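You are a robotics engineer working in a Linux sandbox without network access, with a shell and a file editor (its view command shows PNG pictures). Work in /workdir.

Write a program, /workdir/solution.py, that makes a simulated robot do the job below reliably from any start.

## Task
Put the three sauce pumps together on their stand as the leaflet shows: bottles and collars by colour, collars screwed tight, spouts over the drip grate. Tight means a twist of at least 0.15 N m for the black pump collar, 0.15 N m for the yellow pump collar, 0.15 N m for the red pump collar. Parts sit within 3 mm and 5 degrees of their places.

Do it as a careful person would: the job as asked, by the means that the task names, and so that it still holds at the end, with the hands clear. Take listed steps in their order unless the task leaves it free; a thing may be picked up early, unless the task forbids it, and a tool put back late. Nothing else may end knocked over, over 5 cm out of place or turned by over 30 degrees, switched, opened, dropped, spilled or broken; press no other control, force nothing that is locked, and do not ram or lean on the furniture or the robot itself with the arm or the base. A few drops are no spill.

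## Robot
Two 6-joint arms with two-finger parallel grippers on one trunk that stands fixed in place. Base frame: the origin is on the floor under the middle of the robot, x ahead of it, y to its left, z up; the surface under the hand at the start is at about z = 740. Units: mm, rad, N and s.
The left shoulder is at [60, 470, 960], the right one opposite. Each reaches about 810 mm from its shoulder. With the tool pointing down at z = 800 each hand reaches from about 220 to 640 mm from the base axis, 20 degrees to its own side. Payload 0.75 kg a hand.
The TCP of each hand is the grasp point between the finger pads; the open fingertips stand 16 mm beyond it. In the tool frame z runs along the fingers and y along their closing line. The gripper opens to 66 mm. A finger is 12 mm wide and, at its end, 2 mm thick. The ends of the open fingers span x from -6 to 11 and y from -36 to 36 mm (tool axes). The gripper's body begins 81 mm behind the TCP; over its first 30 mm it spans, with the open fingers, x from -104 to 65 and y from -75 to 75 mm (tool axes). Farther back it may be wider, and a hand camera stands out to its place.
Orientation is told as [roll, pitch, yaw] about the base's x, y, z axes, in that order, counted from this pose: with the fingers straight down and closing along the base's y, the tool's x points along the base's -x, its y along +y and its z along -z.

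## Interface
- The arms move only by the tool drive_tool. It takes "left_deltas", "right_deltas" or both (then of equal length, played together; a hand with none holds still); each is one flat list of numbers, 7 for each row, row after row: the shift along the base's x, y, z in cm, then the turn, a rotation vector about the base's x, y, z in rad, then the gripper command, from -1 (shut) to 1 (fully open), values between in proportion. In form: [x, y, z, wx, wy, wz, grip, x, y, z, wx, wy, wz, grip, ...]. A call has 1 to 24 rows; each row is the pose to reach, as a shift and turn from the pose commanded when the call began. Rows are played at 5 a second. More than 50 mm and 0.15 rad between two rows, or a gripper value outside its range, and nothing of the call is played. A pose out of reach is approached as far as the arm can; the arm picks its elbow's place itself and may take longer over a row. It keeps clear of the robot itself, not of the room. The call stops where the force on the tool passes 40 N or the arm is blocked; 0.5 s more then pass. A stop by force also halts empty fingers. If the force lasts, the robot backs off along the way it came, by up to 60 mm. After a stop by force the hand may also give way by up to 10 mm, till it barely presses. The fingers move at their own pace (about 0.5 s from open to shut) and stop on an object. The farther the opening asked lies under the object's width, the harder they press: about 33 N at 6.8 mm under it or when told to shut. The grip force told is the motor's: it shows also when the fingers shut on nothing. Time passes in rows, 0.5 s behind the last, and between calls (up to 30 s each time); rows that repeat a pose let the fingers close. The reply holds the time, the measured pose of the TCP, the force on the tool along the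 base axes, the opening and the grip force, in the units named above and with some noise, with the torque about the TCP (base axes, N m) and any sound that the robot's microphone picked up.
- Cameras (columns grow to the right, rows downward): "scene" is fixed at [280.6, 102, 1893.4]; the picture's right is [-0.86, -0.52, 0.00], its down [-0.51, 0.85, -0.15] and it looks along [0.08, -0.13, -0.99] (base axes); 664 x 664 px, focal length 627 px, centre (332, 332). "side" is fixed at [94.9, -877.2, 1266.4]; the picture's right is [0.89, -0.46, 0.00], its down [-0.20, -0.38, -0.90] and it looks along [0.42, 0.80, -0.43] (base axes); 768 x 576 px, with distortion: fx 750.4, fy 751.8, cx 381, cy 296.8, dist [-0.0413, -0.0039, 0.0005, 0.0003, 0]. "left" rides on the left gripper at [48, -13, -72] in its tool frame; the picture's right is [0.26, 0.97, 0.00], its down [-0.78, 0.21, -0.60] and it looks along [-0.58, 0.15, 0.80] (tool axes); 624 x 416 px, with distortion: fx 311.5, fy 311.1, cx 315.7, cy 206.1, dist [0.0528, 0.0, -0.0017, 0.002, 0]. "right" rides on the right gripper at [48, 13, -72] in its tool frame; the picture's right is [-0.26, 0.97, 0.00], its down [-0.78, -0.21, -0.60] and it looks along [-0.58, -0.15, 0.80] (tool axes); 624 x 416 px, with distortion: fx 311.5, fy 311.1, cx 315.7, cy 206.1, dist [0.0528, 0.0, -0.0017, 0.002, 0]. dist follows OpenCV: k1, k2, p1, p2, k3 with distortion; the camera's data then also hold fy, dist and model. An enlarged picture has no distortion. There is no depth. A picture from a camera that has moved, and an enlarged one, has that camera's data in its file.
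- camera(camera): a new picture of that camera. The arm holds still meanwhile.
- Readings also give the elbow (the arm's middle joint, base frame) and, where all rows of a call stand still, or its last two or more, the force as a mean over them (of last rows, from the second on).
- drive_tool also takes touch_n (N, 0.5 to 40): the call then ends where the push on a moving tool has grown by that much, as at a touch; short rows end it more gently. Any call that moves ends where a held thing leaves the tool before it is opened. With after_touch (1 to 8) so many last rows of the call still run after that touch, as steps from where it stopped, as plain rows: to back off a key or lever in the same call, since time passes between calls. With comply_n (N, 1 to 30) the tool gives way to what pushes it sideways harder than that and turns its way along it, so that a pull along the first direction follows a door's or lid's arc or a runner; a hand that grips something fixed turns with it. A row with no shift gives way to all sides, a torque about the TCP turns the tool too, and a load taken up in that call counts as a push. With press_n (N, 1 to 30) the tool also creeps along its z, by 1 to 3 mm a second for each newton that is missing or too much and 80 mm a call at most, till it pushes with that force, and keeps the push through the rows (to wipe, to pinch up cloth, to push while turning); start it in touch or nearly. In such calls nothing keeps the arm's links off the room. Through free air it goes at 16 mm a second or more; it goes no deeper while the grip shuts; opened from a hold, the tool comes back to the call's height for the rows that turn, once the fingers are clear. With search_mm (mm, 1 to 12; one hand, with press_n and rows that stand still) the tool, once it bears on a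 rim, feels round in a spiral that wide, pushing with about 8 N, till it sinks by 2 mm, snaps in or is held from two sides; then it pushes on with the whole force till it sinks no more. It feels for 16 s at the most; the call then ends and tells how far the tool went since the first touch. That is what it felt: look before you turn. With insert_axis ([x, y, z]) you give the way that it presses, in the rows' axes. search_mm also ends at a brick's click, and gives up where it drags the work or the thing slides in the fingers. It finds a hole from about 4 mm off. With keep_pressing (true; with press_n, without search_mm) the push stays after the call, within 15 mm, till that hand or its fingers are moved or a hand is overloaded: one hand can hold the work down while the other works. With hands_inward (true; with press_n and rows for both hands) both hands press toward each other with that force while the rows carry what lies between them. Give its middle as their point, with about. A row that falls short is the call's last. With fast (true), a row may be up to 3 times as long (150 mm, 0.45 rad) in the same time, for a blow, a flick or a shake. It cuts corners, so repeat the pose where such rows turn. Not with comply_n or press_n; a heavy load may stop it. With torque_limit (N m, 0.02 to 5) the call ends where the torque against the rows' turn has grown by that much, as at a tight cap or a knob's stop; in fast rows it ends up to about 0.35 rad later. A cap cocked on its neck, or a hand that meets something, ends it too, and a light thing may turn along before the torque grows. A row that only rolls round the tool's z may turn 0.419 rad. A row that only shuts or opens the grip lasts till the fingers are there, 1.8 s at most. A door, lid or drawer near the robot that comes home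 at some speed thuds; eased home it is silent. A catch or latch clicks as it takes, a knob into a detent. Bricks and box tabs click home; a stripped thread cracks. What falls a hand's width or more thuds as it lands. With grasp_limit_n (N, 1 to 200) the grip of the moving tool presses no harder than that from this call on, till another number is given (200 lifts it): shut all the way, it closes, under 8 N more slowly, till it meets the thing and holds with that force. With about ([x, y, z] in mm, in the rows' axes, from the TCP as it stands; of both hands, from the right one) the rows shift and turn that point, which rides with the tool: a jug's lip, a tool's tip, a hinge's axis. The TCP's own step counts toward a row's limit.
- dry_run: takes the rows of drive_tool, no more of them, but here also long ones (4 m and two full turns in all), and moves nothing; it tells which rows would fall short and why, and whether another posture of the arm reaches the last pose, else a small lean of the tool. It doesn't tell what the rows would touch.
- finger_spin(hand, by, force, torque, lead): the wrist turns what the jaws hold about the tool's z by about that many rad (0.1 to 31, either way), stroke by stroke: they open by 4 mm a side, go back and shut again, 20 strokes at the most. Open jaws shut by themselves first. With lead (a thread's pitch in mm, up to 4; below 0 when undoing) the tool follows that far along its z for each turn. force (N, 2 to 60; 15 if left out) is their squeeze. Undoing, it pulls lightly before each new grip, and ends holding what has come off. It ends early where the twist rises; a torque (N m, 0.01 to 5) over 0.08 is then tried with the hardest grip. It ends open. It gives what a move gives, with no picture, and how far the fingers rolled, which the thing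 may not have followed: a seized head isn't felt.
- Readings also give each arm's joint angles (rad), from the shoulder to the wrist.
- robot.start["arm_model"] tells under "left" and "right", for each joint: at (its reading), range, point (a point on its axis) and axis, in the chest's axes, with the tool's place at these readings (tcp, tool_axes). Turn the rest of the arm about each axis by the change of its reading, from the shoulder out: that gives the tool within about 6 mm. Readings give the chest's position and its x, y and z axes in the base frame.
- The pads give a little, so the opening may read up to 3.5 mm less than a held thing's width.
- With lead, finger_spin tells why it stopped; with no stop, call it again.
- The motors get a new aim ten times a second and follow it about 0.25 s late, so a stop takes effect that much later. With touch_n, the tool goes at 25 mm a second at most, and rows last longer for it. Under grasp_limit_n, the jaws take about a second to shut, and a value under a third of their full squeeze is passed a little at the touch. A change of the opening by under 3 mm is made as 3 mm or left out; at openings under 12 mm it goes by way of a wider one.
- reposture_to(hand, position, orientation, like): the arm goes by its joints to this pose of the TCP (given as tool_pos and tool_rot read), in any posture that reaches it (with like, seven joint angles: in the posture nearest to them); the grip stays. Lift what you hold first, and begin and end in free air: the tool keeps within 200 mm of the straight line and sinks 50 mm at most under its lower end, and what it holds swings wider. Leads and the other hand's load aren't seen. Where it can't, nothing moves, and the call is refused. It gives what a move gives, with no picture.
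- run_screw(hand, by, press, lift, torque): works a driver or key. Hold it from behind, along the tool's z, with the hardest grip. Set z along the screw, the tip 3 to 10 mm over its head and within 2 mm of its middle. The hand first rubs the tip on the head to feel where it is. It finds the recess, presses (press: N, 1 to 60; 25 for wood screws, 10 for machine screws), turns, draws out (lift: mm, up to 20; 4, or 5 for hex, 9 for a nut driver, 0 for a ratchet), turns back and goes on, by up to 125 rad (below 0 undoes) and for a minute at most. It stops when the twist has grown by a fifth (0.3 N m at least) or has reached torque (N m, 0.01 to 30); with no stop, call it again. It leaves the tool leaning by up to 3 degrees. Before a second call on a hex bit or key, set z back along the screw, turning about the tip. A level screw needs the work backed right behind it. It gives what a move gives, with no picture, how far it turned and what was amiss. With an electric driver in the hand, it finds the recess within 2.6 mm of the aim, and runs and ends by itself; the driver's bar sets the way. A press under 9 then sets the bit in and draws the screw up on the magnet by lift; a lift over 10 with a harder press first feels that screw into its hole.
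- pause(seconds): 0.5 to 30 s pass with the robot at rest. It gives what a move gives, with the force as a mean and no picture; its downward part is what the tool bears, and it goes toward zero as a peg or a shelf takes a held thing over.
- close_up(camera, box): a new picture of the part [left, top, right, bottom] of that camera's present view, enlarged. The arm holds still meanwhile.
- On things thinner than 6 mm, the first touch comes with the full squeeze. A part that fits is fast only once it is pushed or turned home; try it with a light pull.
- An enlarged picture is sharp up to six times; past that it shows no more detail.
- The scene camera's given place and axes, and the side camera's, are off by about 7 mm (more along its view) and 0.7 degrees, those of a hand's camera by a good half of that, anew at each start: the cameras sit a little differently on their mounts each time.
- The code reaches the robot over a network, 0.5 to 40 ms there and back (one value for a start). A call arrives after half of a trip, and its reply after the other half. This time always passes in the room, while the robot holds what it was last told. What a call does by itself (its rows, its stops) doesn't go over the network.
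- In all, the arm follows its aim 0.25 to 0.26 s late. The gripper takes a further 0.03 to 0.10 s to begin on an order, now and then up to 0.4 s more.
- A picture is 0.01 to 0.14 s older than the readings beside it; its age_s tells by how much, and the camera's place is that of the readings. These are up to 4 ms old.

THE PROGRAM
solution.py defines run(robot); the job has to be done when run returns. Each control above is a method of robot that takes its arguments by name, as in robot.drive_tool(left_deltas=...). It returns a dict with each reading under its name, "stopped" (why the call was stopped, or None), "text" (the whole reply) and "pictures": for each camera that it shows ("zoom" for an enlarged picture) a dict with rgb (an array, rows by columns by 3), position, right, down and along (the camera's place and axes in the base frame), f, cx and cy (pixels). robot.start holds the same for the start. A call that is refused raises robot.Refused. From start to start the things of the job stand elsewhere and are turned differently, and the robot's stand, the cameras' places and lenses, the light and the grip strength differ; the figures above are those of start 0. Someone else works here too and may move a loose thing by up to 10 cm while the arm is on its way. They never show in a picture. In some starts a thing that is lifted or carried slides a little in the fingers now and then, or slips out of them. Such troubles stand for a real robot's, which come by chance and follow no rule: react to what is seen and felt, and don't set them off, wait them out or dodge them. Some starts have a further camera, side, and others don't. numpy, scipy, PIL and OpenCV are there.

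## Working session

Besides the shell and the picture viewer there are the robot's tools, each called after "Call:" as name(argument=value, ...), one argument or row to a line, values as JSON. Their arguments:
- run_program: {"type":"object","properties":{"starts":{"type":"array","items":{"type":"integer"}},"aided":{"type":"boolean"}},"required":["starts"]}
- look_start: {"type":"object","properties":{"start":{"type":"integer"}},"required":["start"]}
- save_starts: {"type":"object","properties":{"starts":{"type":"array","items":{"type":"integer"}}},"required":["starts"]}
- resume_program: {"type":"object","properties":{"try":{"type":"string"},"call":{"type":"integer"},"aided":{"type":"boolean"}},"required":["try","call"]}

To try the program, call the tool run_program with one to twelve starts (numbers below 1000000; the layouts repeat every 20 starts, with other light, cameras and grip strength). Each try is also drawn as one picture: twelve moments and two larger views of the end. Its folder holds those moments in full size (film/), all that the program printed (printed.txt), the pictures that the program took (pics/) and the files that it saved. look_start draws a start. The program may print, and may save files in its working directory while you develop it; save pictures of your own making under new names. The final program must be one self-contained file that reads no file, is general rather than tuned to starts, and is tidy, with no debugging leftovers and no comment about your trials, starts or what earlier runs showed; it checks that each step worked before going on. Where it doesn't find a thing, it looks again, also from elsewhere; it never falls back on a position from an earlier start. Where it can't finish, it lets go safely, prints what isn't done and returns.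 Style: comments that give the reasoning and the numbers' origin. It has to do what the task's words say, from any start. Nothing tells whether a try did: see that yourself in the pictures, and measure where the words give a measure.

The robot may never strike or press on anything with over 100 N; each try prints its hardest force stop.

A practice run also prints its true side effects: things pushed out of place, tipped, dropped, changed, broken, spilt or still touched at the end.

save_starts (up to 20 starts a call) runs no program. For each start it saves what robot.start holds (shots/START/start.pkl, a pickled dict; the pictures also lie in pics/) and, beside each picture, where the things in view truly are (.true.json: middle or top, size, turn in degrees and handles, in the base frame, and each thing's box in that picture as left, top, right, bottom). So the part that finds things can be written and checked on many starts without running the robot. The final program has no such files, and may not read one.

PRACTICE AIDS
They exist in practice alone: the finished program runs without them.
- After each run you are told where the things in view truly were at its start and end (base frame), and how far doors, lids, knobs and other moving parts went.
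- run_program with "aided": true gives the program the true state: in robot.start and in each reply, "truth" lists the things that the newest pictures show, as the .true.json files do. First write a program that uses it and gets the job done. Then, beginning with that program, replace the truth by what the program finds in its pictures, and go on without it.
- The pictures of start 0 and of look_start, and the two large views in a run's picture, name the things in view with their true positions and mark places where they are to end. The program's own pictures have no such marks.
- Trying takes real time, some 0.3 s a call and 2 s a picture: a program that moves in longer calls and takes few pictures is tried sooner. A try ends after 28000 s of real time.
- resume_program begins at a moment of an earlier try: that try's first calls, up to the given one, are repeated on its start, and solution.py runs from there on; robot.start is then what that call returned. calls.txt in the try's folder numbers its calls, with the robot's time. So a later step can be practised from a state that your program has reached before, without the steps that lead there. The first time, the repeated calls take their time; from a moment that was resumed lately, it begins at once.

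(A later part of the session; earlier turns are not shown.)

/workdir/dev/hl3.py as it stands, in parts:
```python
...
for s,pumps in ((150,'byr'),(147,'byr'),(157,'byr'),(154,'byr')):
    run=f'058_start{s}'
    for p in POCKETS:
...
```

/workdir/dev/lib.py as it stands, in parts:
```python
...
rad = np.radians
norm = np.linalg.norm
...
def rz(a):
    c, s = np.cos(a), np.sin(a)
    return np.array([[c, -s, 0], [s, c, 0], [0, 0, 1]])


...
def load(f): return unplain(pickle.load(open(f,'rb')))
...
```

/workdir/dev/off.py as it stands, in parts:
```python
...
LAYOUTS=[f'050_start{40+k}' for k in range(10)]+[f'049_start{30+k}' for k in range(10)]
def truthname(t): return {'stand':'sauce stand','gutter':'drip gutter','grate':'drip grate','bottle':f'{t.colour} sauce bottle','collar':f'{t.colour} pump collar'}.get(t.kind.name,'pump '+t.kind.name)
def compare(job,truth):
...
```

View /workdir/pics/a.png

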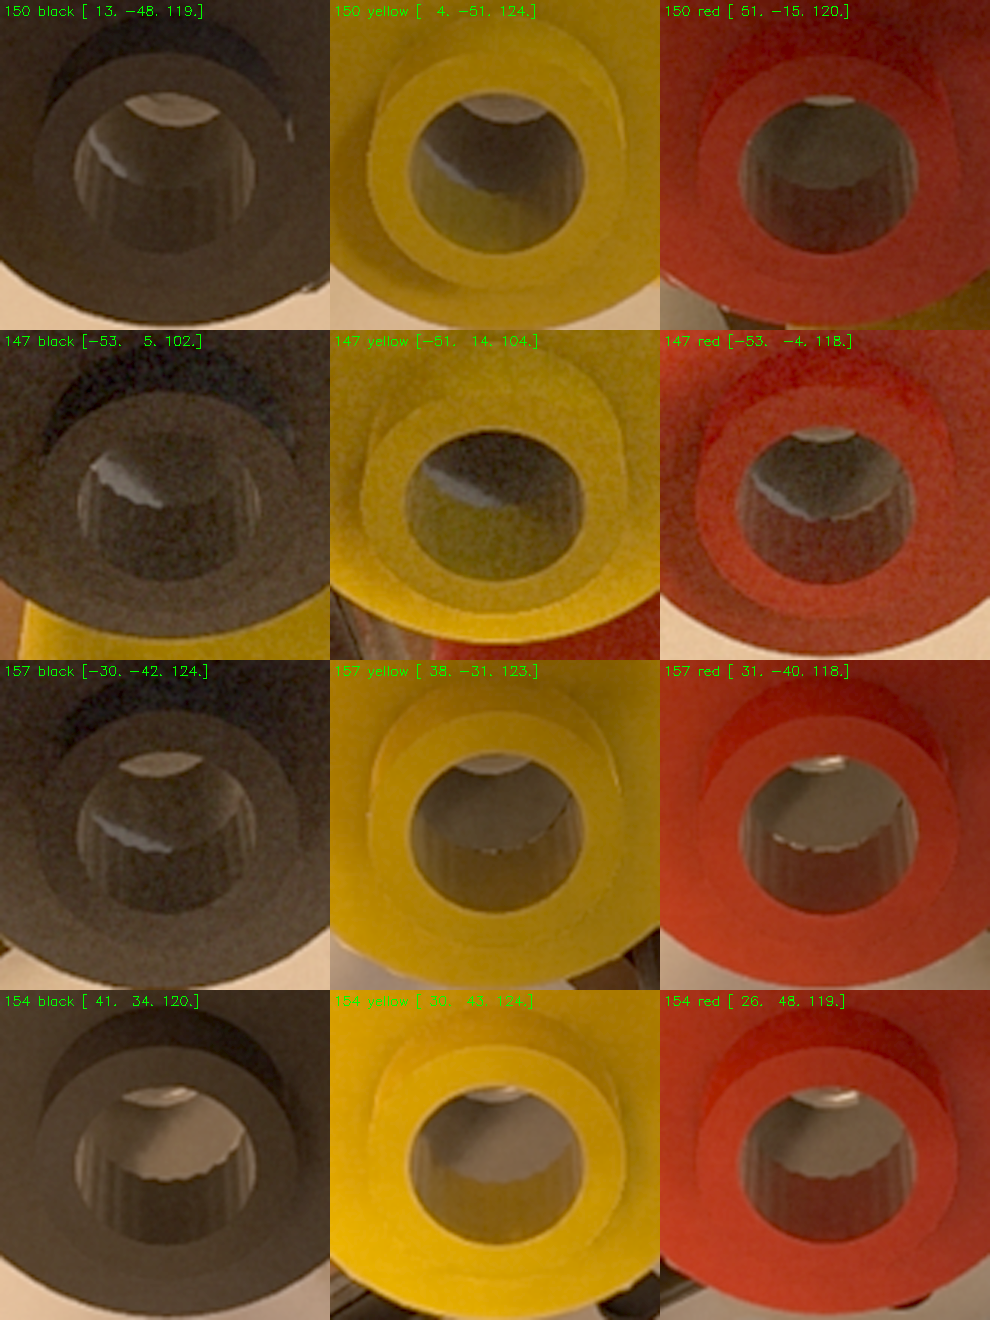

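```bash
cd /workdir/dev; cat > hl4.py <<'E'
from off import *
for s in (150,147,154,156):
    run=f'058_start{s}'
    for f in [sorted(glob.glob(f'/workdir/runs/{run}/state/*collar-red.pkl'))[0], f'/workdir/runs/{run}/end.pkl']:
        t=pickle.load(open(f,'rb')); t=t['truth'] if isinstance(t,dict) else t
        S=[i for i in t if i['name']=='sauce stand']
        if S: S0=S[0]
        print(s,os.path.basename(f),'; '.join(f"{i['name'].replace('pump ','').replace('sauce ','')} {np.round(rz(-rad(S0['yaw']))@(np.subtract(i['centre'],[*S0['centre'][:2],740])),1).tolist()} t{i['tilt']}" for i in t if norm(np.subtract(i['centre'],S0['centre'])[:2])<150 and 'drip' not in i['name']))
print(t[3])
E
python3 hl4.py; sed -n 1380,1425p ../runs/058_start150/trace.txt | cut -c1-190
```

```text
150 1110_collar-red.pkl stand [0.0, 0.0, 17.0] t0; black bottle [-85.3, 29.4, 57.0] t0; barrel [-85.9, 30.2, 64.0] t0; spring [-86.7, 29.6, 89.0] t0; yellow bottle [0.2, 29.4, 57.0] t0; barrel [-0.4, 30.2, 64.0] t0; spring [84.8, 28.8, 89.0] t0; red bottle [84.2, 29.7, 57.0] t0; barrel [84.2, 29.7, 64.0] t0; spring [-0.7, 28.8, 89.0] t0; black collar [-85.3, 29.4, 109.0] t0
150 end.pkl stand [0.0, 0.0, 17.0] t0; black bottle [-84.7, 28.6, 57.0] t0; barrel [-86.1, 28.8, 64.0] t0; spring [-86.1, 28.8, 89.0] t1; head [-85.1, -2.2, 129.0] t3; yellow bottle [0.7, 28.6, 57.0] t0; barrel [0.2, 29.4, 64.0] t0; spring [85.6, 29.4, 89.0] t1; head [-0.2, -1.4, 128.0] t4; red bottle [85.6, 29.4, 57.0] t0; barrel [85.4, 28.0, 64.0] t0; spring [0.7, 28.6, 89.0] t0; head [86.6, -1.6, 128.0] t3; black collar [-84.7, 28.6, 109.0] t0
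147 1032_collar-red.pkl stand [0.0, 0.0, 17.0] t0; black bottle [-85.1, 29.1, 57.0] t0; barrel [84.7, 28.3, 64.0] t0; spring [-1.3, 28.8, 89.0] t0; yellow bottle [-0.4, 29.2, 57.0] t0; barrel [-0.4, 29.2, 64.0] t0; spring [-85.1, 29.1, 89.0] t0; red bottle [85.2, 29.6, 57.0] t0; barrel [-85.1, 29.1, 64.0] t0; spring [84.7, 28.3, 89.0] t0; black collar [-85.1, 29.1, 109.0] t0
147 end.pkl stand [0.0, 0.0, 17.0] t0; black bottle [-85.1, 29.1, 57.0] t0; barrel [84.7, 28.3, 64.0] t0; spring [0.1, 30.5, 89.0] t0; head [-83.0, -1.6, 128.0] t3; yellow bottle [-0.4, 29.2, 57.0] t0; barrel [0.5, 29.5, 64.0] t0; spring [-85.5, 30.0, 89.0] t0; head [-0.5, -1.3, 128.0] t4; red bottle [84.3, 29.3, 57.0] t0; barrel [-85.1, 29.1, 64.0] t0; spring [83.3, 28.9, 89.0] t1; head [86.4, -1.3, 129.0] t3; black collar [-85.1, 29.1, 109.0] t0
154 1235_collar-red.pkl stand [0.0, 0.0, 17.0] t0; black bottle [-84.6, 30.0, 57.0] t0; barrel [-84.6, 30.0, 64.0] t0; spring [86.2, 28.1, 89.0] t0; yellow bottle [0.8, 29.1, 57.0] t0; barrel [86.2, 28.1, 64.0] t0; spring [0.8, 29.1, 89.0] t180; red bottle [86.2, 28.1, 57.0] t0; barrel [0.8, 29.1, 64.0] t0; spring [-85.1, 31.0, 89.0] t0; black collar [-84.6, 30.0, 109.0] t0
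154 end.pkl stand [0.0, 0.0, 17.0] t0; black bottle [-85.1, 28.7, 57.0] t0; barrel [-85.5, 29.6, 64.0] t0; spring [85.4, 29.9, 89.0] t0; head [84.9, -2.3, 128.0] t5; yellow bottle [-0.1, 28.6, 57.0] t0; barrel [84.9, 28.5, 64.0] t0; spring [0.8, 29.1, 89.0] t180; head [-86.4, -1.7, 127.0] t5; red bottle [84.9, 28.5, 57.0] t0; barrel [-0.1, 28.6, 64.0] t0; spring [-86.0, 30.5, 89.0] t1; head [-1.4, -1.8, 128.0] t4; black collar [-85.1, 28.7, 109.0] t0
156 1277_collar-red.pkl stand [0.0, 0.0, 17.0] t0; black bottle [-84.5, 29.5, 57.0] t0; barrel [-85.5, 29.5, 64.0] t0; spring [0.5, 30.0, 89.0] t0; yellow bottle [0.5, 29.0, 57.0] t0; barrel [85.5, 28.5, 64.0] t0; spring [-85.5, 29.5, 89.0] t0; red bottle [85.5, 28.5, 57.0] t0; barrel [0.5, 30.0, 64.0] t0; spring [85.5, 28.5, 89.0] t0; black collar [-84.5, 29.5, 109.0] t0
156 end.pkl stand [0.0, 0.0, 17.0] t0; black bottle [-84.5, 29.5, 57.0] t0; barrel [-84.5, 29.5, 64.0] t0; spring [0.5, 31.0, 89.0] t0; head [0.0, -1.0, 128.0] t5; yellow bottle [0.5, 29.0, 57.0] t0; barrel [85.5, 28.5, 64.0] t0; spring [-84.5, 30.5, 89.0] t0; head [-85.0, -0.5, 129.0] t2; red bottle [85.5, 28.5, 57.0] t0; barrel [0.5, 30.0, 64.0] t0; spring [85.5, 29.5, 89.0] t0; head [85.0, -1.5, 128.0] t4; black collar [-84.5, 29.5, 109.0] t0
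{'name': 'pump spring', 'centre': [409.0, -99.0, 829.0], 'size': [12.0, 12.0, 22.0], 'yaw': 173.0, 'tilt': 0, 'foot_top_z': [818.0, 840.0]}
#1380 t1958.8 close_up {'camera': 'scene'}   
#1381 t1958.8 close_up {'camera': 'scene'}   
#1382 t1958.8 close_up {'camera': 'scene'}   
#1383 t1958.8 close_up {'camera': 'scene'}   
#1384 t1966.8 drive_tool {'left_deltas': 24} l:[472.1, 126.8, 928.7] F[-13.6, 10.6, -2.7] w50.2  []
#1385 t1967.8 drive_tool {'left_deltas': 2} l:[453.6, 94.8, 919.6] F[-13.8, 13.1, -2.2] w50.2  []
#1386 t1967.8 close_up {'camera': 'left'}   
#1387 t1968.7 drive_tool {'left_deltas': 1} l:[456.8, 96.7, 915.9] F[4.7, -4.5, 4.2] w50.2  []
#1388 t1969.4 drive_tool {'left_deltas': 1} l:[457.9, 97.7, 913.2] F[2.2, -3.5, 4.1] w50.2  []
#1389 t1970.3 drive_tool {'left_deltas': 1} l:[457.8, 97.8, 910.9] F[-7.2, 7.7, 0.0] w50.2  []
#1390 t1971.0 drive_tool {'left_deltas': 1} l:[457.4, 97.6, 909.0] F[3.0, -2.1, 4.9] w50.2  []
#1391 t1971.8 drive_tool {'left_deltas': 1} l:[457.7, 97.4, 906.4] F[2.8, -2.8, 4.2] w50.2  []
#1392 t1972.5 drive_tool {'left_deltas': 1} l:[457.7, 97.2, 904.7] F[2.1, -1.5, 3.9] w50.2  []
#1393 t1973.2 drive_tool {'left_deltas': 1} l:[457.7, 97.1, 901.4] F[2.1, -2.1, 3.4] w50.2  []
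#1394 t1974.0 drive_tool {'left_deltas': 1} l:[457.5, 97.4, 899.0] F[2.2, -2.0, 4.6] w50.2  []
#1395 t1976.5 drive_tool {'left_deltas': 1, 'grasp_limit_n': 6} l:[457.0, 97.8, 895.6] F[-6.7, 6.6, 0.7] w25.1  []
#1396 t1977.2 drive_tool {'left_deltas': 1} l:[457.2, 97.7, 895.5] F[3.9, -4.0, 3.4] w25.1  []
#1397 t1978.5 drive_tool {'left_deltas': 4} l:[460.7, 95.9, 894.5] F[-16.9, 13.4, 0.9] w25.1  []
#1398 t1979.5 drive_tool {'left_deltas': 1, 'grasp_limit_n': 200} l:[460.2, 96.2, 893.7] F[-9.3, 8.8, 0.1] w50.2  []
#1399 t1980.8 drive_tool {'left_deltas': 4} l:[463.5, 93.9, 923.2] F[17.7, -16.5, 1.3] w50.2  []
#1400 t1986.2 drive_tool {'left_deltas': 24} l:[163.7, 712.8, 1070.1] F[3.4, 8.0, 4.3] w50.2  []
#1401 t1987.3 drive_tool {'left_deltas': 3} l:[126.8, 703.0, 1066.2] F[3.0, 8.4, 5.2] w50.2  []
#1402 t1987.3 close_up {'camera': 'scene'}   
#1403 t1987.3 close_up {'camera': 'scene'}   
#1404 t1993.9 drive_tool {'left_deltas': 24} l:[470.6, 117.1, 944.9] F[-12.8, 11.6, -3.0] w50.2  []
#1405 t1995.2 drive_tool {'left_deltas': 4} l:[406.8, 28.2, 918.3] F[-10.3, 14.8, -1.9] w50.2  []
#1406 t1995.2 close_up {'camera': 'left'}   
#1407 t1996.2 drive_tool {'left_deltas': 1} l:[406.4, 28.3, 912.9] F[2.7, -3.6, 3.5] w50.2  []
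#1408 t1996.9 drive_tool {'left_deltas': 1} l:[408.2, 29.0, 911.5] F[1.1, -2.9, 4.6] w50.2  []
#1409 t1997.6 drive_tool {'left_deltas': 1} l:[407.9, 29.3, 908.2] F[2.5, -2.9, 4.6] w50.2  []
#1410 t1998.4 drive_tool {'left_deltas': 1} l:[407.6, 28.3, 905.5] F[2.0, -2.1, 4.4] w50.2  []
#1411 t1999.1 drive_tool {'left_deltas': 1} l:[407.4, 28.7, 903.2] F[1.8, -2.6, 5.2] w50.2  []
#1412 t1999.9 drive_tool {'left_deltas': 1} l:[407.4, 28.9, 900.0] F[2.0, -1.8, 4.3] w50.2  []
#1413 t2000.6 drive_tool {'left_deltas': 1} l:[407.0, 28.8, 896.7] F[-3.9, 5.9, 1.8] w50.2  []
#1414 t2003.1 drive_tool {'left_deltas': 1, 'grasp_limit_n': 6} l:[405.3, 28.3, 894.3] F[-10.6, 13.4, -0.2] w25.1  []
#1415 t2003.9 drive_tool {'left_deltas': 1} l:[405.9, 27.9, 894.2] F[6.3, -7.3, 4.5] w25.1  []
#1416 t2005.2 drive_tool {'left_deltas': 4} l:[408.9, 26.1, 892.9] F[-13.4, 16.5, -0.2] w25.1  []
#1417 t2006.6 drive_tool {'left_deltas': 1, 'grasp_limit_n': 200} l:[408.8, 26.0, 892.4] F[-2.9, 2.9, -1.7] w50.2  []
#1418 t2008.0 drive_tool {'left_deltas': 4} l:[411.6, 22.9, 924.9] F[15.9, -19.9, 2.5] w50.2  []
#1419 t2013.3 drive_tool {'left_deltas': 24} l:[240.6, 714.9, 1070.5] F[6.2, 7.6, 3.5] w50.2  []
#1420 t2014.9 drive_tool {'left_deltas': 5} l:[127.2, 703.8, 1066.4] F[3.9, 7.7, 3.0] w50.2  []
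#1421 t2014.9 close_up {'camera': 'scene'}   
#1422 t2016.2 reposture_to {'hand': 'left', 'position': [125.51413880143804, 701.4684966868236, 1071.5900309983465]} l:[127.0, 703.5, 1066.3] F[3.1, 8.3, 3.0] w50.2  []
#1423 t2021.6 drive_tool {'left_deltas': 24} l:[470.8, 117.1, 947.1] F[-13.3, 11.3, -3.2] w50.2  []
#1424 t2022.9 drive_tool {'left_deltas': 4} l:[407.1, 28.2, 921.2] F[-10.8, 13.2, -1.8] w50.2  []
#1425 t2022.9 close_up {'camera': 'left'}   
```

```bash
cd /workdir; ls -lt dev | head -30; ls -d runs/05[3-7]* runs/*resum* 2>/dev/null | tr '\n' ' '; ls
```

```text
total 672
-rw-r--r-- 1 agent agent    656 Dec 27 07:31 hl4.py
-rw-r--r-- 1 agent agent    765 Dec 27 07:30 hl3.py
-rw-r--r-- 1 agent agent   1485 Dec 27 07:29 hl2.py
-rw-r--r-- 1 agent agent    872 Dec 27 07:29 hl.py
-rw-r--r-- 1 agent agent    619 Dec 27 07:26 g1.py
-rw-r--r-- 1 agent agent 167929 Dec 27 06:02 lib.py
-rw-r--r-- 1 agent agent   1054 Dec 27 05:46 t10.py
-rw-r--r-- 1 agent agent   7020 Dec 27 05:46 devtools.py
-rw-r--r-- 1 agent agent    566 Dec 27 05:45 j1.py
-rw-r--r-- 1 agent agent   1730 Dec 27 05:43 t7.py
-rw-r--r-- 1 agent agent   1078 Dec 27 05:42 t9.py
-rw-r--r-- 1 agent agent   1985 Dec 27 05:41 t8.py
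-rw-r--r-- 1 agent agent    582 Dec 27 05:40 t6.py
-rw-r--r-- 1 agent agent   1837 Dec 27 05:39 t5.py
-rw-r--r-- 1 agent agent    478 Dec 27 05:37 b8.py
-rw-r--r-- 1 agent agent   8096 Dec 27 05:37 tilt.npy
-rw-r--r-- 1 agent agent   1841 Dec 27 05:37 b7.py
-rw-r--r-- 1 agent agent   4772 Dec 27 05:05 j4.py
-rw-r--r-- 1 agent agent    611 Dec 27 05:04 b6.py
-rw-r--r-- 1 agent agent    792 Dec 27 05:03 b5.py
-rw-r--r-- 1 agent agent    301 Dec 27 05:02 b4.py
-rw-r--r-- 1 agent agent   1143 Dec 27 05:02 b3.py
-rw-r--r-- 1 agent agent    826 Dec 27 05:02 b2.py
-rw-r--r-- 1 agent agent   1719 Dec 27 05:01 b1.py
-rw-r--r-- 1 agent agent   2508 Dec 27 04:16 j3.py
-rw-r--r-- 1 agent agent   7024 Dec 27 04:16 p5.py
-rw-r--r-- 1 agent agent    879 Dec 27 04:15 t4.py
-rw-r--r-- 1 agent agent    768 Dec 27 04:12 t1.py
-rw-r--r-- 1 agent agent    469 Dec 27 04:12 t3.py
runs/053_start100 runs/053_start101 runs/053_start103 runs/053_start104 runs/053_start105 runs/053_start106 runs/053_start107 runs/053_start108 runs/053_start111 runs/053_start112 runs/053_start114 runs/053_start115 runs/054_start120 runs/054_start121 runs/054_start124 runs/054_start126 runs/054_start127 runs/054_start131 runs/054_start132 runs/054_start133 runs/054_start134 runs/054_start136 runs/054_start138 runs/054_start139 runs/055_start121 runs/055_start127 runs/055_start131 runs/055_start132 runs/055_start138 runs/055_start139 runs/057_start142 NOTES.md
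build.sh
dev
old
pics
runs
shots
solution.py
src
start0
```

```bash
cd /workdir; cat dev/j4.py; cat dev/b7.py | head -30
```

```text
_note2=note; CAP_CALLS=560
def note(*w):
    _note2(*w)
    if w and w[0]=='TROUBLE' and not isinstance(w[2],Trouble): raise KeyboardInterrupt
    if _robot and _robot.n>CAP_CALLS and w[0] not in('END','GIVEUP','X'): raise KeyboardInterrupt
def truth_now(job,arm,point):
    arm.picture(point,70)
    t=_robot.truth; R=job.world.stand.T[:3,:3].T
    near=lambda key:[i for i in t if key in i['name'] and norm(np.subtract(i['centre'],point)[:2])<45]
    a,b,h=near('barrel'),near('bottle'),near('head')
    return (np.round(R@np.subtract(a[0]['centre'],b[0]['centre']),1)[:2].tolist() if a and b else None, b and b[0]['tilt'], a and a[0]['yaw'], h and (h[0]['tilt'],h[0]['yaw']))
def roll_for(arm,point,line,lean=0):
    return wrap(heading(forward(0,plumb(arm,point,0,lean))[:3,1])-heading(line),np.pi)
def snaps(job,pump):
    neck=job.world.seat(COLLAR,pump)[:3,3]; S=job.world.stand.T; collar=job.world.fitted(COLLAR,pump)
    arm=job.nearer_arm(neck,54)
    for axis in 0,1:
        roll=roll_for(arm,neck,S[:3,axis])
        job.planner.travel(arm,plumb(arm,neck+Z*(THREAD+27),roll))
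        job.pictures_of(collar,[(arm,None)],job.hosts(COLLAR,pump),neck,neck,55)
        arm.close_in(forward(arm.base,plumb(arm,neck+Z*(THREAD+7),roll)),stride=3)
        note('X','snap0',truth_now(job,arm,neck)); home=arm.tool
        for sign in 1,-1,1,1,-1,-1,1,-1:
            arm.relax()
            arm.grip(0,grasp_limit_n=6)
            arm.wiggle(np.outer([2.5,5,5],sign*S[:3,1])+(home-arm.tool)[:3,3]); moved=S[:3,:3].T@(arm.tool-home)[:3,3]
            arm.grip(54,grasp_limit_n=200)
            arm.wiggle(np.outer([.5,1,1],(home-arm.tool)[:3,3]))
            note('X','snap',axis,sign,moved,truth_now(job,arm,neck))
        arm.rise(20)
def cap_job(job,head,how,amount):
    seat,hosts=job.world.seat(HEAD,head.pump),job.hosts(HEAD,head.pump); cap=apply(seat,Z*48); S=job.world.stand.T
    arm=job.nearer_arm(cap,50)
    lean=np.clip((norm((cap-arm.base)[:2])-540)/200,0,0.17)
    roll=roll_for(arm,cap,S[:3,0],lean)
    job.planner.travel(arm,plumb(arm,cap+Z*22,roll,lean))
    def measure():
        T,score=job.locate(head,job.pictures_of(head,[(arm,None)],hosts,seat[:3,3],cap,70),(head.T,[1.2,1.2,3],3))
        return T,score,(round(score,2),apply(inverse(seat)@T,Z*53)-Z*53,np.degrees(rotvec((inverse(seat)@T)[:3,:3])))
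    T,score,m=measure(); before=truth_now(job,arm,cap)
    high=(T-seat)[2,3]*(score>0.25)
    arm.close_in(forward(arm.base,plumb(arm,cap+Z*high,roll,lean)),stride=3)
    arm.grip(0,grasp_limit_n=6); w=arm.width; t0=arm.tool
    if how=='shift': arm.wiggle(np.outer([.5,1,1],amount*S[:3,1]))
    else:
        tools=[turn_about(apply(seat,Z*21),rotation(-S[:3,0]*rad(amount)*k))@t0 for k in (.33,.66,1,1)]
        arm.way=np.zeros(6); arm.drive(arm.commands(arm.reached(arm.base,tools,arm.q)))
    g=gap(t0,arm.tool); held=truth_now(job,arm,cap)
    arm.grip(50,grasp_limit_n=200); arm.rise(25)
    note('X','cap',how,amount,w,'moved',S[:3,:3].T@g[:3],np.degrees(S[:3,:3].T@g[3:]),'saw',*m,'before',before[-1],'held',held[1],held[-1],'after',truth_now(job,arm,cap)[-1])
    return arm,cap
_grip=Arm.grip
def run(robot):
    global CAP_CALLS
    job,_=begin(robot)
    try:
        for action in job.prepare,job.take_stock: job.persist(action); checkpoint(job,action.__name__)
        pump=max(POCKETS,key=lambda p:job.world.seat(BOTTLE,p)[0,3])
        STEPS[:]=[(k,pump) for k in (BOTTLE,BARREL,SPRING,COLLAR,HEAD)]
        for kind,p in STEPS[:3]:
            job.planner.detours=0; job.persist(job.fit_part,kind,p); checkpoint(job,f'{kind.name}-{p}')
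        def lay():
            while not job.world.fitted(COLLAR,pump): job.advance(COLLAR,pump)
        job.persist(lay); checkpoint(job,'laid'); CAP_CALLS=800
        try: snaps(job,pump)
        except Trouble as t: note('X','failed',t); job.free_hands(False)
        _stroke=job.stroke
        def stroke(arm):
            tight=_stroke(arm)
            if not tight: arm.wiggle(np.outer([2.5,5,5],job.world.stand.T[:3,1]))
            return tight
        job.stroke=stroke
        for kind,p in STEPS[3:]:
            job.planner.detours=0; job.persist(job.fit_part,kind,p); checkpoint(job,f'{kind.name}-{p}')
        head=job.world.fitted(HEAD,pump); CAP_CALLS=900
        for how,amount in ('shift',8),('pitch',5),('shift',8),('shift',2.5),('shift',8),('pitch',7),('pitch',3):
            try: arm,cap=cap_job(job,head,how,amount)
            except Trouble as t: note('X','failed',t); job.free_hands(False)
        for k in range(4):
            _robot.pause(seconds=30); note('X','wait',truth_now(job,arm,cap))
    except (Trouble,KeyboardInterrupt) as t: _note2('GIVEUP',t)
    CAP_CALLS=1e9
    job.leave(); note('END',[(k.name,p) for k,p in job.open_steps()]); verdict(job)
from off import *
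import re
rows=[]
for run in sorted(glob.glob('/workdir/runs/05[45]_*')):
    st=[s for s in sorted(glob.glob(run+'/state/*')) if 'head-' in s]
    if not st: continue
    job,_=restore(None,st[-1]); w=job.world; n0=int(os.path.basename(st[-1])[:4])
    head=[p for p in w.parts if p.kind is HEAD and p.fitted][0]; seat=w.seat(HEAD,head.pump)
    L=open(run+'/log.txt').read().split('\n'); tr=[]
    for l in L:
        if 'LEVER' in l and (m:=re.search(r"'p head', \[[^]]*\], (\d+)",l)): tr.append((int(l[1:].split()[0]),int(m.group(1)),'after'))
        if ' X cap' in l: tr.append((int(l[1:].split()[0]),int(re.search(r'before \((\d+)',l).group(1)),'before'))
    o=[]
    for f in sorted(glob.glob(run+'/show/*locate.pkl')):
        k=int(os.path.basename(f)[:4])
        if k<n0: continue
        pics,shapes,world=unshow(f)
        t=[x[1] for x in tr if x[2]=='after' and x[0]<=k][-1:] or [x[1] for x in tr if x[2]=='before' and x[0]>=k][:1]
        T=fit(HEAD.shape,shifted(seat,Z*2),pics,freedom([2,2,2],[0.1,0.1,0.1]))
        M=inverse(seat)@T; c=apply(M,Z*53)-Z*53; r=np.degrees(rotvec(M[:3,:3]))
        e=apply(inverse(seat),pics[0].eye)-Z*53
        flat=c-e*c[2]/e[2]
        rows.append([int(run[-3:]),t[0],*c,*r,*flat[:2],*unit(e)[:2]])
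        o.append('%d: p%.1f r%.1f c(%.1f,%.1f,%.1f)'%(t[0],r[0],r[1],*c))
    print(run[-12:],'eye',np.round(e),' | '.join(o[:4]),flush=True)
rows=np.array(rows); np.save('/workdir/dev/tilt.npy',rows)
for t in range(7):
    v=rows[rows[:,1]==t]
    if len(v): print(t,len(v),'pitch %.2f±%.2f'%(v[:,5].mean(),v[:,5].std()),'cy %.2f±%.2f'%(v[:,3].mean(),v[:,3].std()),'|c| %.2f±%.2f'%(norm(v[:,2:4],axis=1).mean(),norm(v[:,2:4],axis=1).std()),'|r| %.2f±%.2f'%(norm(v[:,5:7],axis=1).mean(),norm(v[:,5:7],axis=1).std()),'flat %.2f±%.2f'%(v[:,9].mean(),v[:,9].std()))
```

```bash
cd /workdir; for r in runs/055*; do echo == $r; grep -E " X (snap|cap|wait)" $r/log.txt | sed -e 's/^\[[^]]*\] X //' -e 's/  */ /g' -e 's/saw.*before/before/' | cut -c1-150 | awk '/^snap /{printf "%s %s %s| ", $2,$3,substr($0,index($0,"(["),14); next} {print}' ; done | cut -c1-420; grep -h LEVER runs/054*/log.txt | head -3 | cut -c1-300; cat dev/j3.py | head -40
```

```text
== runs/055_start121
snap0 ([-1.0, -0.0], 0, -104.0, [])
0 1 ([0.0, -0.0], | 0 -1 ([0.0, -0.0], | 0 1 ([1.0, 0.0], 0| 0 1 ([1.0, 1.0], 0| 0 -1 ([0.0, -0.0], | 0 -1 ([1.0, 0.0], 0| 0 1 ([0.0, -1.0], | 0 -1 ([1.0, 0.0], 0| snap0 ([1.0, 0.0], 0, -94.0, [])
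1 1 ([1.0, 0.0], 0| 1 -1 ([1.0, 0.0], 0| 1 1 ([1.0, 0.0], 0| 1 1 ([1.0, 0.0], 0| 1 -1 ([0.0, -0.0], | 1 -1 ([0.0, -0.0], | 1 1 ([0.0, -0.0], | 1 -1 ([-0.0, 1.0], | cap shift 8 25.3 moved [-0.74 5.85 0.61] [-0.12 -0.17 -0.03] before (4, -1.0) held 2 (2, -1.0) after (3, 0.0)
cap pitch 5 25.3 moved [ 1.64 4.28 -0.67] [-4.92 -0.07 0.06] before (3, 0.0) held 0 (2, -1.0) after (3, -1.0)
cap shift 8 25.3 moved [0.83 6.1 0.41] [-0.03 -0.03 -0.04] before (3, -1.0) held 1 (2, -1.0) after (3, -2.0)
cap shift 2.5 25.3 moved [0.19 0.61 0.19] [-0.01 -0.17 -0. ] before (3, -2.0) held 0 (2, -1.0) after (3, -1.0)
cap shift 8 25.3 moved [0.36 6.07 0.51] [-0.12 -0.16 -0.04] before (3, -1.0) held 2 (2, -2.0) after (3, -2.0)
cap pitch 7 25.3 moved [-0.35 5.87 -0.46] [-7.04 -0.38 0.08] before (3, -2.0) held 0 (5, -1.0) after (3, -1.0)
cap pitch 3 25.3 moved [ 0.27 2.52 -0.09] [-2.96 -0.17 0.08] before (3, -1.0) held 0 (1, -1.0) after (3, -1.0)
wait ([-1.0, -1.0], 0, -94.0, (3, -1.0))
wait ([-1.0, -1.0], 0, -94.0, (3, -1.0))
wait ([-1.0, -1.0], 0, -94.0, (3, -1.0))
wait ([-1.0, -1.0], 0, -94.0, (3, -1.0))
== runs/055_start127
snap0 ([-0.0, -0.0], 0, 127.0, [])
0 1 ([0.4, -0.9], | 0 -1 ([0.4, -0.9], | 0 1 ([-0.9, -0.4],| 0 1 ([0.4, -0.9], | 0 -1 ([-0.0, -0.0],| 0 -1 ([-0.4, 0.9], | 0 1 ([-0.9, -0.4],| 0 -1 ([0.4, -0.9], | snap0 ([0.4, -0.9], 0, 128.0, [])
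1 1 ([-0.0, -0.0],| 1 -1 ([-0.9, -0.4],| 1 1 ([-0.0, -0.0],| 1 1 ([-0.0, -0.0],| 1 -1 ([0.4, -0.9], | 1 -1 ([0.4, -0.9], | 1 1 ([-0.0, -0.0],| 1 -1 ([-0.0, -0.0],| cap shift 8 25.7 moved [0.15 6.35 0.18] [ 0.01 0.1 -0.12] before (4, -22.0) held 1 (2, -24.0) after (4, -24.0)
cap pitch 5 25.7 moved [ 0.62 3.96 -0.5 ] [-5.11 0.25 -0.18] before (4, -24.0) held 0 (1, -25.0) after (2, -25.0)
cap shift 8 25.7 moved [-0.68 5.92 0.48] [ 0. -0.05 -0. ] before (2, -25.0) held 1 (3, -26.0) after (4, -26.0)
cap shift 2.5 26.0 moved [-0.62 1.26 0.09] [ 0.01 -0.07 -0.11] before (4, -26.0) held 0 (2, -26.0) after (4, -26.0)
cap shift 8 25.4 moved [-0.68 6.77 0.17] [ 0.01 0.08 -0.11] before (4, -26.0) held 2 (3, -28.0) after (4, -27.0)
cap pitch 7 25.7 moved [-0.08 5.56 -0.25] [-6.74 -0.29 -0.03] before (4, -27.0) held 0 (3, -26.0) after (4, -26.0)
cap pitch 3 25.4 moved [-0.13 1.86 -0.03] [-2.94 -0.17 -0.07] before (4, -26.0) held 0 (2, -25.0) after (1, -25.0)
wait ([-0.0, -0.0], 0, 127.0, (1, -25.0))
wait ([-0.0, -0.0], 0, 127.0, (1, -25.0))
wait ([-0.0, -0.0], 0, 127.0, (1, -25.0))
wait ([-0.0, -0.0], 0, 127.0, (1, -25.0))
== runs/055_start131
== runs/055_start132
snap0 ([0.0, -0.0], 0, 104.0, [])
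0 1 ([0.0, -0.0], | 0 -1 ([0.0, -0.0], | 0 1 ([0.9, -0.3], | 0 1 ([0.9, -0.3], | 0 -1 ([0.3, 0.9], 0| 0 -1 ([-0.6, 1.3], | 0 1 ([0.0, -0.0], | 0 -1 ([-0.6, 1.3], | snap0 ([-0.6, 1.3], 0, 104.0, [])
1 1 ([-0.3, -0.9],| 1 -1 ([0.0, -0.0], | 1 1 ([-1.3, -0.6],| 1 1 ([-1.3, -0.6],| 1 -1 ([0.0, -0.0], | 1 -1 ([0.0, -0.0], | 1 1 ([0.9, -0.3], | 1 -1 ([0.0, -0.0], | cap shift 8 25.6 moved [-1.34 7.67 0.01] [-0.12 -0.02 -0. ] before (3, 20.0) held 2 (2, 19.0) after (3, 19.0)
cap pitch 5 25.2 moved [ 0.47 3.88 -0.64] [-5.01 -0.02 -0. ] before (3, 19.0) held 0 (1, 19.0) after (3, 19.0)
cap shift 8 25.2 moved [-0.83 8.23 0.11] [-0.12 -0.01 0.11] before (3, 19.0) held 2 (3, 19.0) after (3, 19.0)
cap shift 2.5 24.8 moved [-0.01 1.91 -0.12] [-0.02 -0.08 0.03] before (3, 19.0) held 1 (2, 19.0) after (3, 19.0)
cap shift 8 24.5 moved [0.87 7.97 0.4 ] [-0.04 -0.02 -0.03] before (3, 19.0) held 2 (2, 19.0) after (3, 19.0)
cap pitch 7 24.8 moved [ 0.47 5.96 -0.67] [-6.93 0.08 0.12] before (3, 19.0) held 0 (3, 19.0) after (3, 20.0)
cap pitch 3 24.8 moved [-0.33 1.7 -0.4 ] [-2.81 -0.01 -0.16] before (3, 20.0) held 0 (0, 20.0) after (1, 20.0)
wait ([0.0, -0.0], 0, 104.0, (1, 20.0))
wait ([0.0, -0.0], 0, 104.0, (1, 20.0))
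wait ([0.0, -0.0], 0, 104.0, (1, 20.0))
wait ([0.0, -0.0], 0, 104.0, (1, 20.0))
== runs/055_start138
snap0 ([0.0, -0.0], 0, -166.0, [])
0 1 ([-0.3, -0.9],| 0 -1 ([0.0, -0.0], | 0 1 ([0.9, -0.3], | 0 1 ([0.9, -0.3], | 0 -1 ([0.0, -0.0], | 0 -1 ([0.3, 0.9], 0| 0 1 ([0.9, -0.3], | 0 -1 ([0.0, -0.0], | snap0 ([0.0, -0.0], 0, -167.0, [])
1 1 ([0.0, -0.0], | 1 -1 ([-0.3, -0.9],| 1 1 ([-0.9, 0.3], | 1 1 ([0.9, -0.3], | 1 -1 ([0.0, -0.0], | 1 -1 ([0.0, -0.0], | 1 1 ([0.0, -0.0], | 1 -1 ([0.0, -0.0], | cap shift 8 24.8 moved [-0.04 7.55 0.81] [-0.02 -0.01 -0.18] before (3, 20.0) held 1 (5, 18.0) after (3, 18.0)
cap pitch 5 25.2 moved [0.1 3.76 0.05] [-4.88 0. -0.22] before (3, 18.0) held 0 (2, 18.0) after (3, 18.0)
cap shift 8 25.2 moved [-0.17 6.51 0.31] [ 0.02 0.05 -0.11] before (3, 18.0) held 1 (2, 17.0) after (3, 17.0)
cap shift 2.5 25.2 moved [0.47 1.32 0.71] [-0.1 0.06 -0.11] before (3, 17.0) held 1 (2, 16.0) after (3, 16.0)
cap shift 8 25.2 moved [1.41 8.65 1. ] [ 0.04 0.09 -0.07] before (3, 16.0) held 2 (5, 15.0) after (3, 14.0)
cap pitch 7 25.2 moved [ 0.39 3.93 -0.46] [-6.9 -0.02 0.08] before (3, 14.0) held 0 (2, 16.0) after (3, 16.0)
cap pitch 3 24.8 moved [0.59 1.35 0.45] [-3.01 -0.24 -0.1 ] before (3, 16.0) held 0 (2, 16.0) after (3, 16.0)
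wait ([0.9, -0.3], 0, -167.0, (3, 16.0))
wait ([0.9, -0.3], 0, -167.0, (3, 16.0))
wait ([0.9, -0.3], 0, -167.0, (3, 16.0))
wait ([0.9, -0.3], 0, -167.0, (3, 16.0))
== runs/055_start139
snap0 ([0.0, -0.0], 0, 146.0, [])
0 1 ([0.8, 0.6], 0| 0 -1 ([0.0, -0.0], | 0 1 ([0.0, -0.0], | 0 1 ([0.6, -0.8], | 0 -1 ([0.8, 0.6], 0| 0 -1 ([0.0, -0.0], | 0 1 ([-0.8, -0.6],| 0 -1 ([0.8, 0.6], 0| snap0 ([0.8, 0.6], 0, 141.0, [])
1 1 ([0.0, -0.0], | 1 -1 ([0.6, -0.8], | 1 1 ([0.6, -0.8], | 1 1 ([0.6, -0.8], | 1 -1 ([-0.6, 0.8], | 1 -1 ([-0.6, 0.8], | 1 1 ([0.0, -0.0], | 1 -1 ([0.0, -0.0], | cap shift 8 25.7 moved [-0.44 5.18 -0.52] [-0.22 0.15 -0.17] before (4, -34.0) held 1 (2, -36.0) after (4, -36.0)
cap pitch 5 25.7 moved [0.14 3.01 0.05] [-4.91 0.01 -0.07] before (4, -36.0) held 0 (2, -36.0) after (1, -36.0)
cap shift 8 25.3 moved [0.38 5.24 0.19] [-0.22 -0.06 -0.22] before (1, -36.0) held 1 (4, -38.0) after (4, -38.0)
cap shift 2.5 25.3 moved [-0.11 1.38 -0.01] [-0.22 0.03 -0.11] before (4, -38.0) held 0 (3, -39.0) after (4, -39.0)
cap shift 8 25.3 moved [ 0.3 5.33 -0.12] [-0.18 0.01 -0.23] before (4, -39.0) held 1 (3, -41.0) after (4, -41.0)
cap pitch 7 25.5 moved [-0.72 4.66 0.31] [-6.88 0.1 -0.12] before (4, -41.0) held 0 (2, -41.0) after (1, -41.0)
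cap pitch 3 25.5 moved [ 0.34 2.13 -0.53] [-3.21 -0.16 -0.15] before (1, -41.0) held 0 (2, -42.0) after (4, -41.0)
wait ([0.0, -0.0], 0, 140.0, (4, -41.0))
wait ([0.0, -0.0], 0, 140.0, (4, -41.0))
wait ([0.0, -0.0], 0, 140.0, (4, -41.0))
wait ([0.0, -0.0], 0, 140.0, (4, -41.0))
[632 t963 c183] LEVER 0 [('bottle', [-83.0, 23.0, 57.0], 0, -89.0), ('barrel', [-82.0, 23.0, 64.0], 0, -154.0), ('p head', [-83.0, -7.0, 128.0], 4, -90.0)]
[651 t984 c183] LEVER 1 8 25.3 25.3 [(-0.0, 0.0), (2.0, -0.1), (3.6, 0.3), (6.1, 0.3), (7.7, 1.2), (9.8, 2.2), (11.1, 3.3)] [('bottle', [-83.0, 22.0, 57.0], 0, -90.0), ('barrel', [-82.0, 22.0, 64.0], 0, -155.0), ('p head', [-83.0, -8.0, 128.0], 4, -89.0)]
[669 t1000 c184] LEVER -1 8 25.2 25.2 [(-0.0, 0.1), (1.0, 1.3), (3.6, 1.1), (5.4, 1.9), (6.3, 3.3)] [('bottle', [-82.0, 23.0, 57.0], 0, -90.0), ('barrel', [-82.0, 23.0, 64.0], 0, -155.0), ('p head', [-83.0, -7.0, 129.0], 3, -90.0)]
_note2=note; CAP_CALLS=900
def note(*w):
    _note2(*w)
    if w and w[0]=='TROUBLE' and not isinstance(w[2],Trouble): raise KeyboardInterrupt
    if _robot and _robot.n>CAP_CALLS and w[0] not in('END','GIVEUP','LEVER'): raise KeyboardInterrupt
def tilt_now(job,arm,cap):
    (arm or job.scene).picture(cap,70)
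    t=_robot.truth; S=job.world.stand.T
    return [(i['name'][-6:],np.round(apply(inverse(S),i['centre'])).tolist(),i['tilt'],i['yaw']) for i in t if ('head' in i['name'] or 'barrel' in i['name'] or 'bottle' in i['name']) and norm(np.subtract(i['centre'],cap)[:2])<45]
def lever(job,head,sign,force,far=16):
    seat,hosts=job.world.seat(HEAD,head.pump),job.hosts(HEAD,head.pump); cap=apply(seat,Z*48)
    arm=job.nearer_arm(cap,50)
    lean=np.clip((norm((cap-arm.base)[:2])-540)/200,0,0.17)
    roll=wrap(heading(forward(0,plumb(arm,cap,0,lean))[:3,1])-heading(head.T[:3,0]),np.pi)
    job.planner.travel(arm,plumb(arm,cap+Z*22,roll,lean))
    T,score=job.locate(head,job.pictures_of(head,[(arm,None)],hosts,seat[:3,3],cap,70),(head.T,[1.2,1.2,3],1.5))
    high=(T-seat)[2,3]*(score>0.25)
    arm.close_in(forward(arm.base,plumb(arm,cap+Z*high,roll,lean)),stride=3)
    arm.grip(0,grasp_limit_n=force); w=arm.width
    way=sign*job.world.stand.T[:3,1]; TRACE.clear()
    left=arm.close_in(shifted(arm.tool,way*far),way=way,stride=2.5,touch=far+1)
    tr=[(round(float(far+t[:3]@way),1),round(float(t[-1]),1)) for t in TRACE]; w2=arm.width
    arm.grip(50,grasp_limit_n=200); arm.rise(25)
    note('LEVER',sign,force,w,w2,tr,tilt_now(job,arm,cap))
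def run(robot):
    global CAP_CALLS
    job,_=begin(robot)
    try:
        for action in job.prepare,job.take_stock: job.persist(action); checkpoint(job,action.__name__)
        pump=max(POCKETS,key=lambda p:job.world.seat(BOTTLE,p)[0,3])
        STEPS[2:]=[(k,pump) for k in (BOTTLE,BARREL,SPRING,COLLAR,HEAD)]
        for kind,p in job.open_steps():
            job.planner.detours=0; job.persist(job.fit_part,kind,p); checkpoint(job,f'{kind.name}-{p}')
        head=job.world.fitted(HEAD,pump); CAP_CALLS=980
        note('LEVER',0,tilt_now(job,None,apply(head.T,Z*48)))
        for sign,force in (1,8),(-1,8),(1,8),(1,25):
            try: lever(job,head,sign,force)
            except Trouble as t: note('LEVER failed',t); job.free_hands(False)
        job.spout_turn(head)
    except (Trouble,KeyboardInterrupt) as t: _note2('GIVEUP',t)
```

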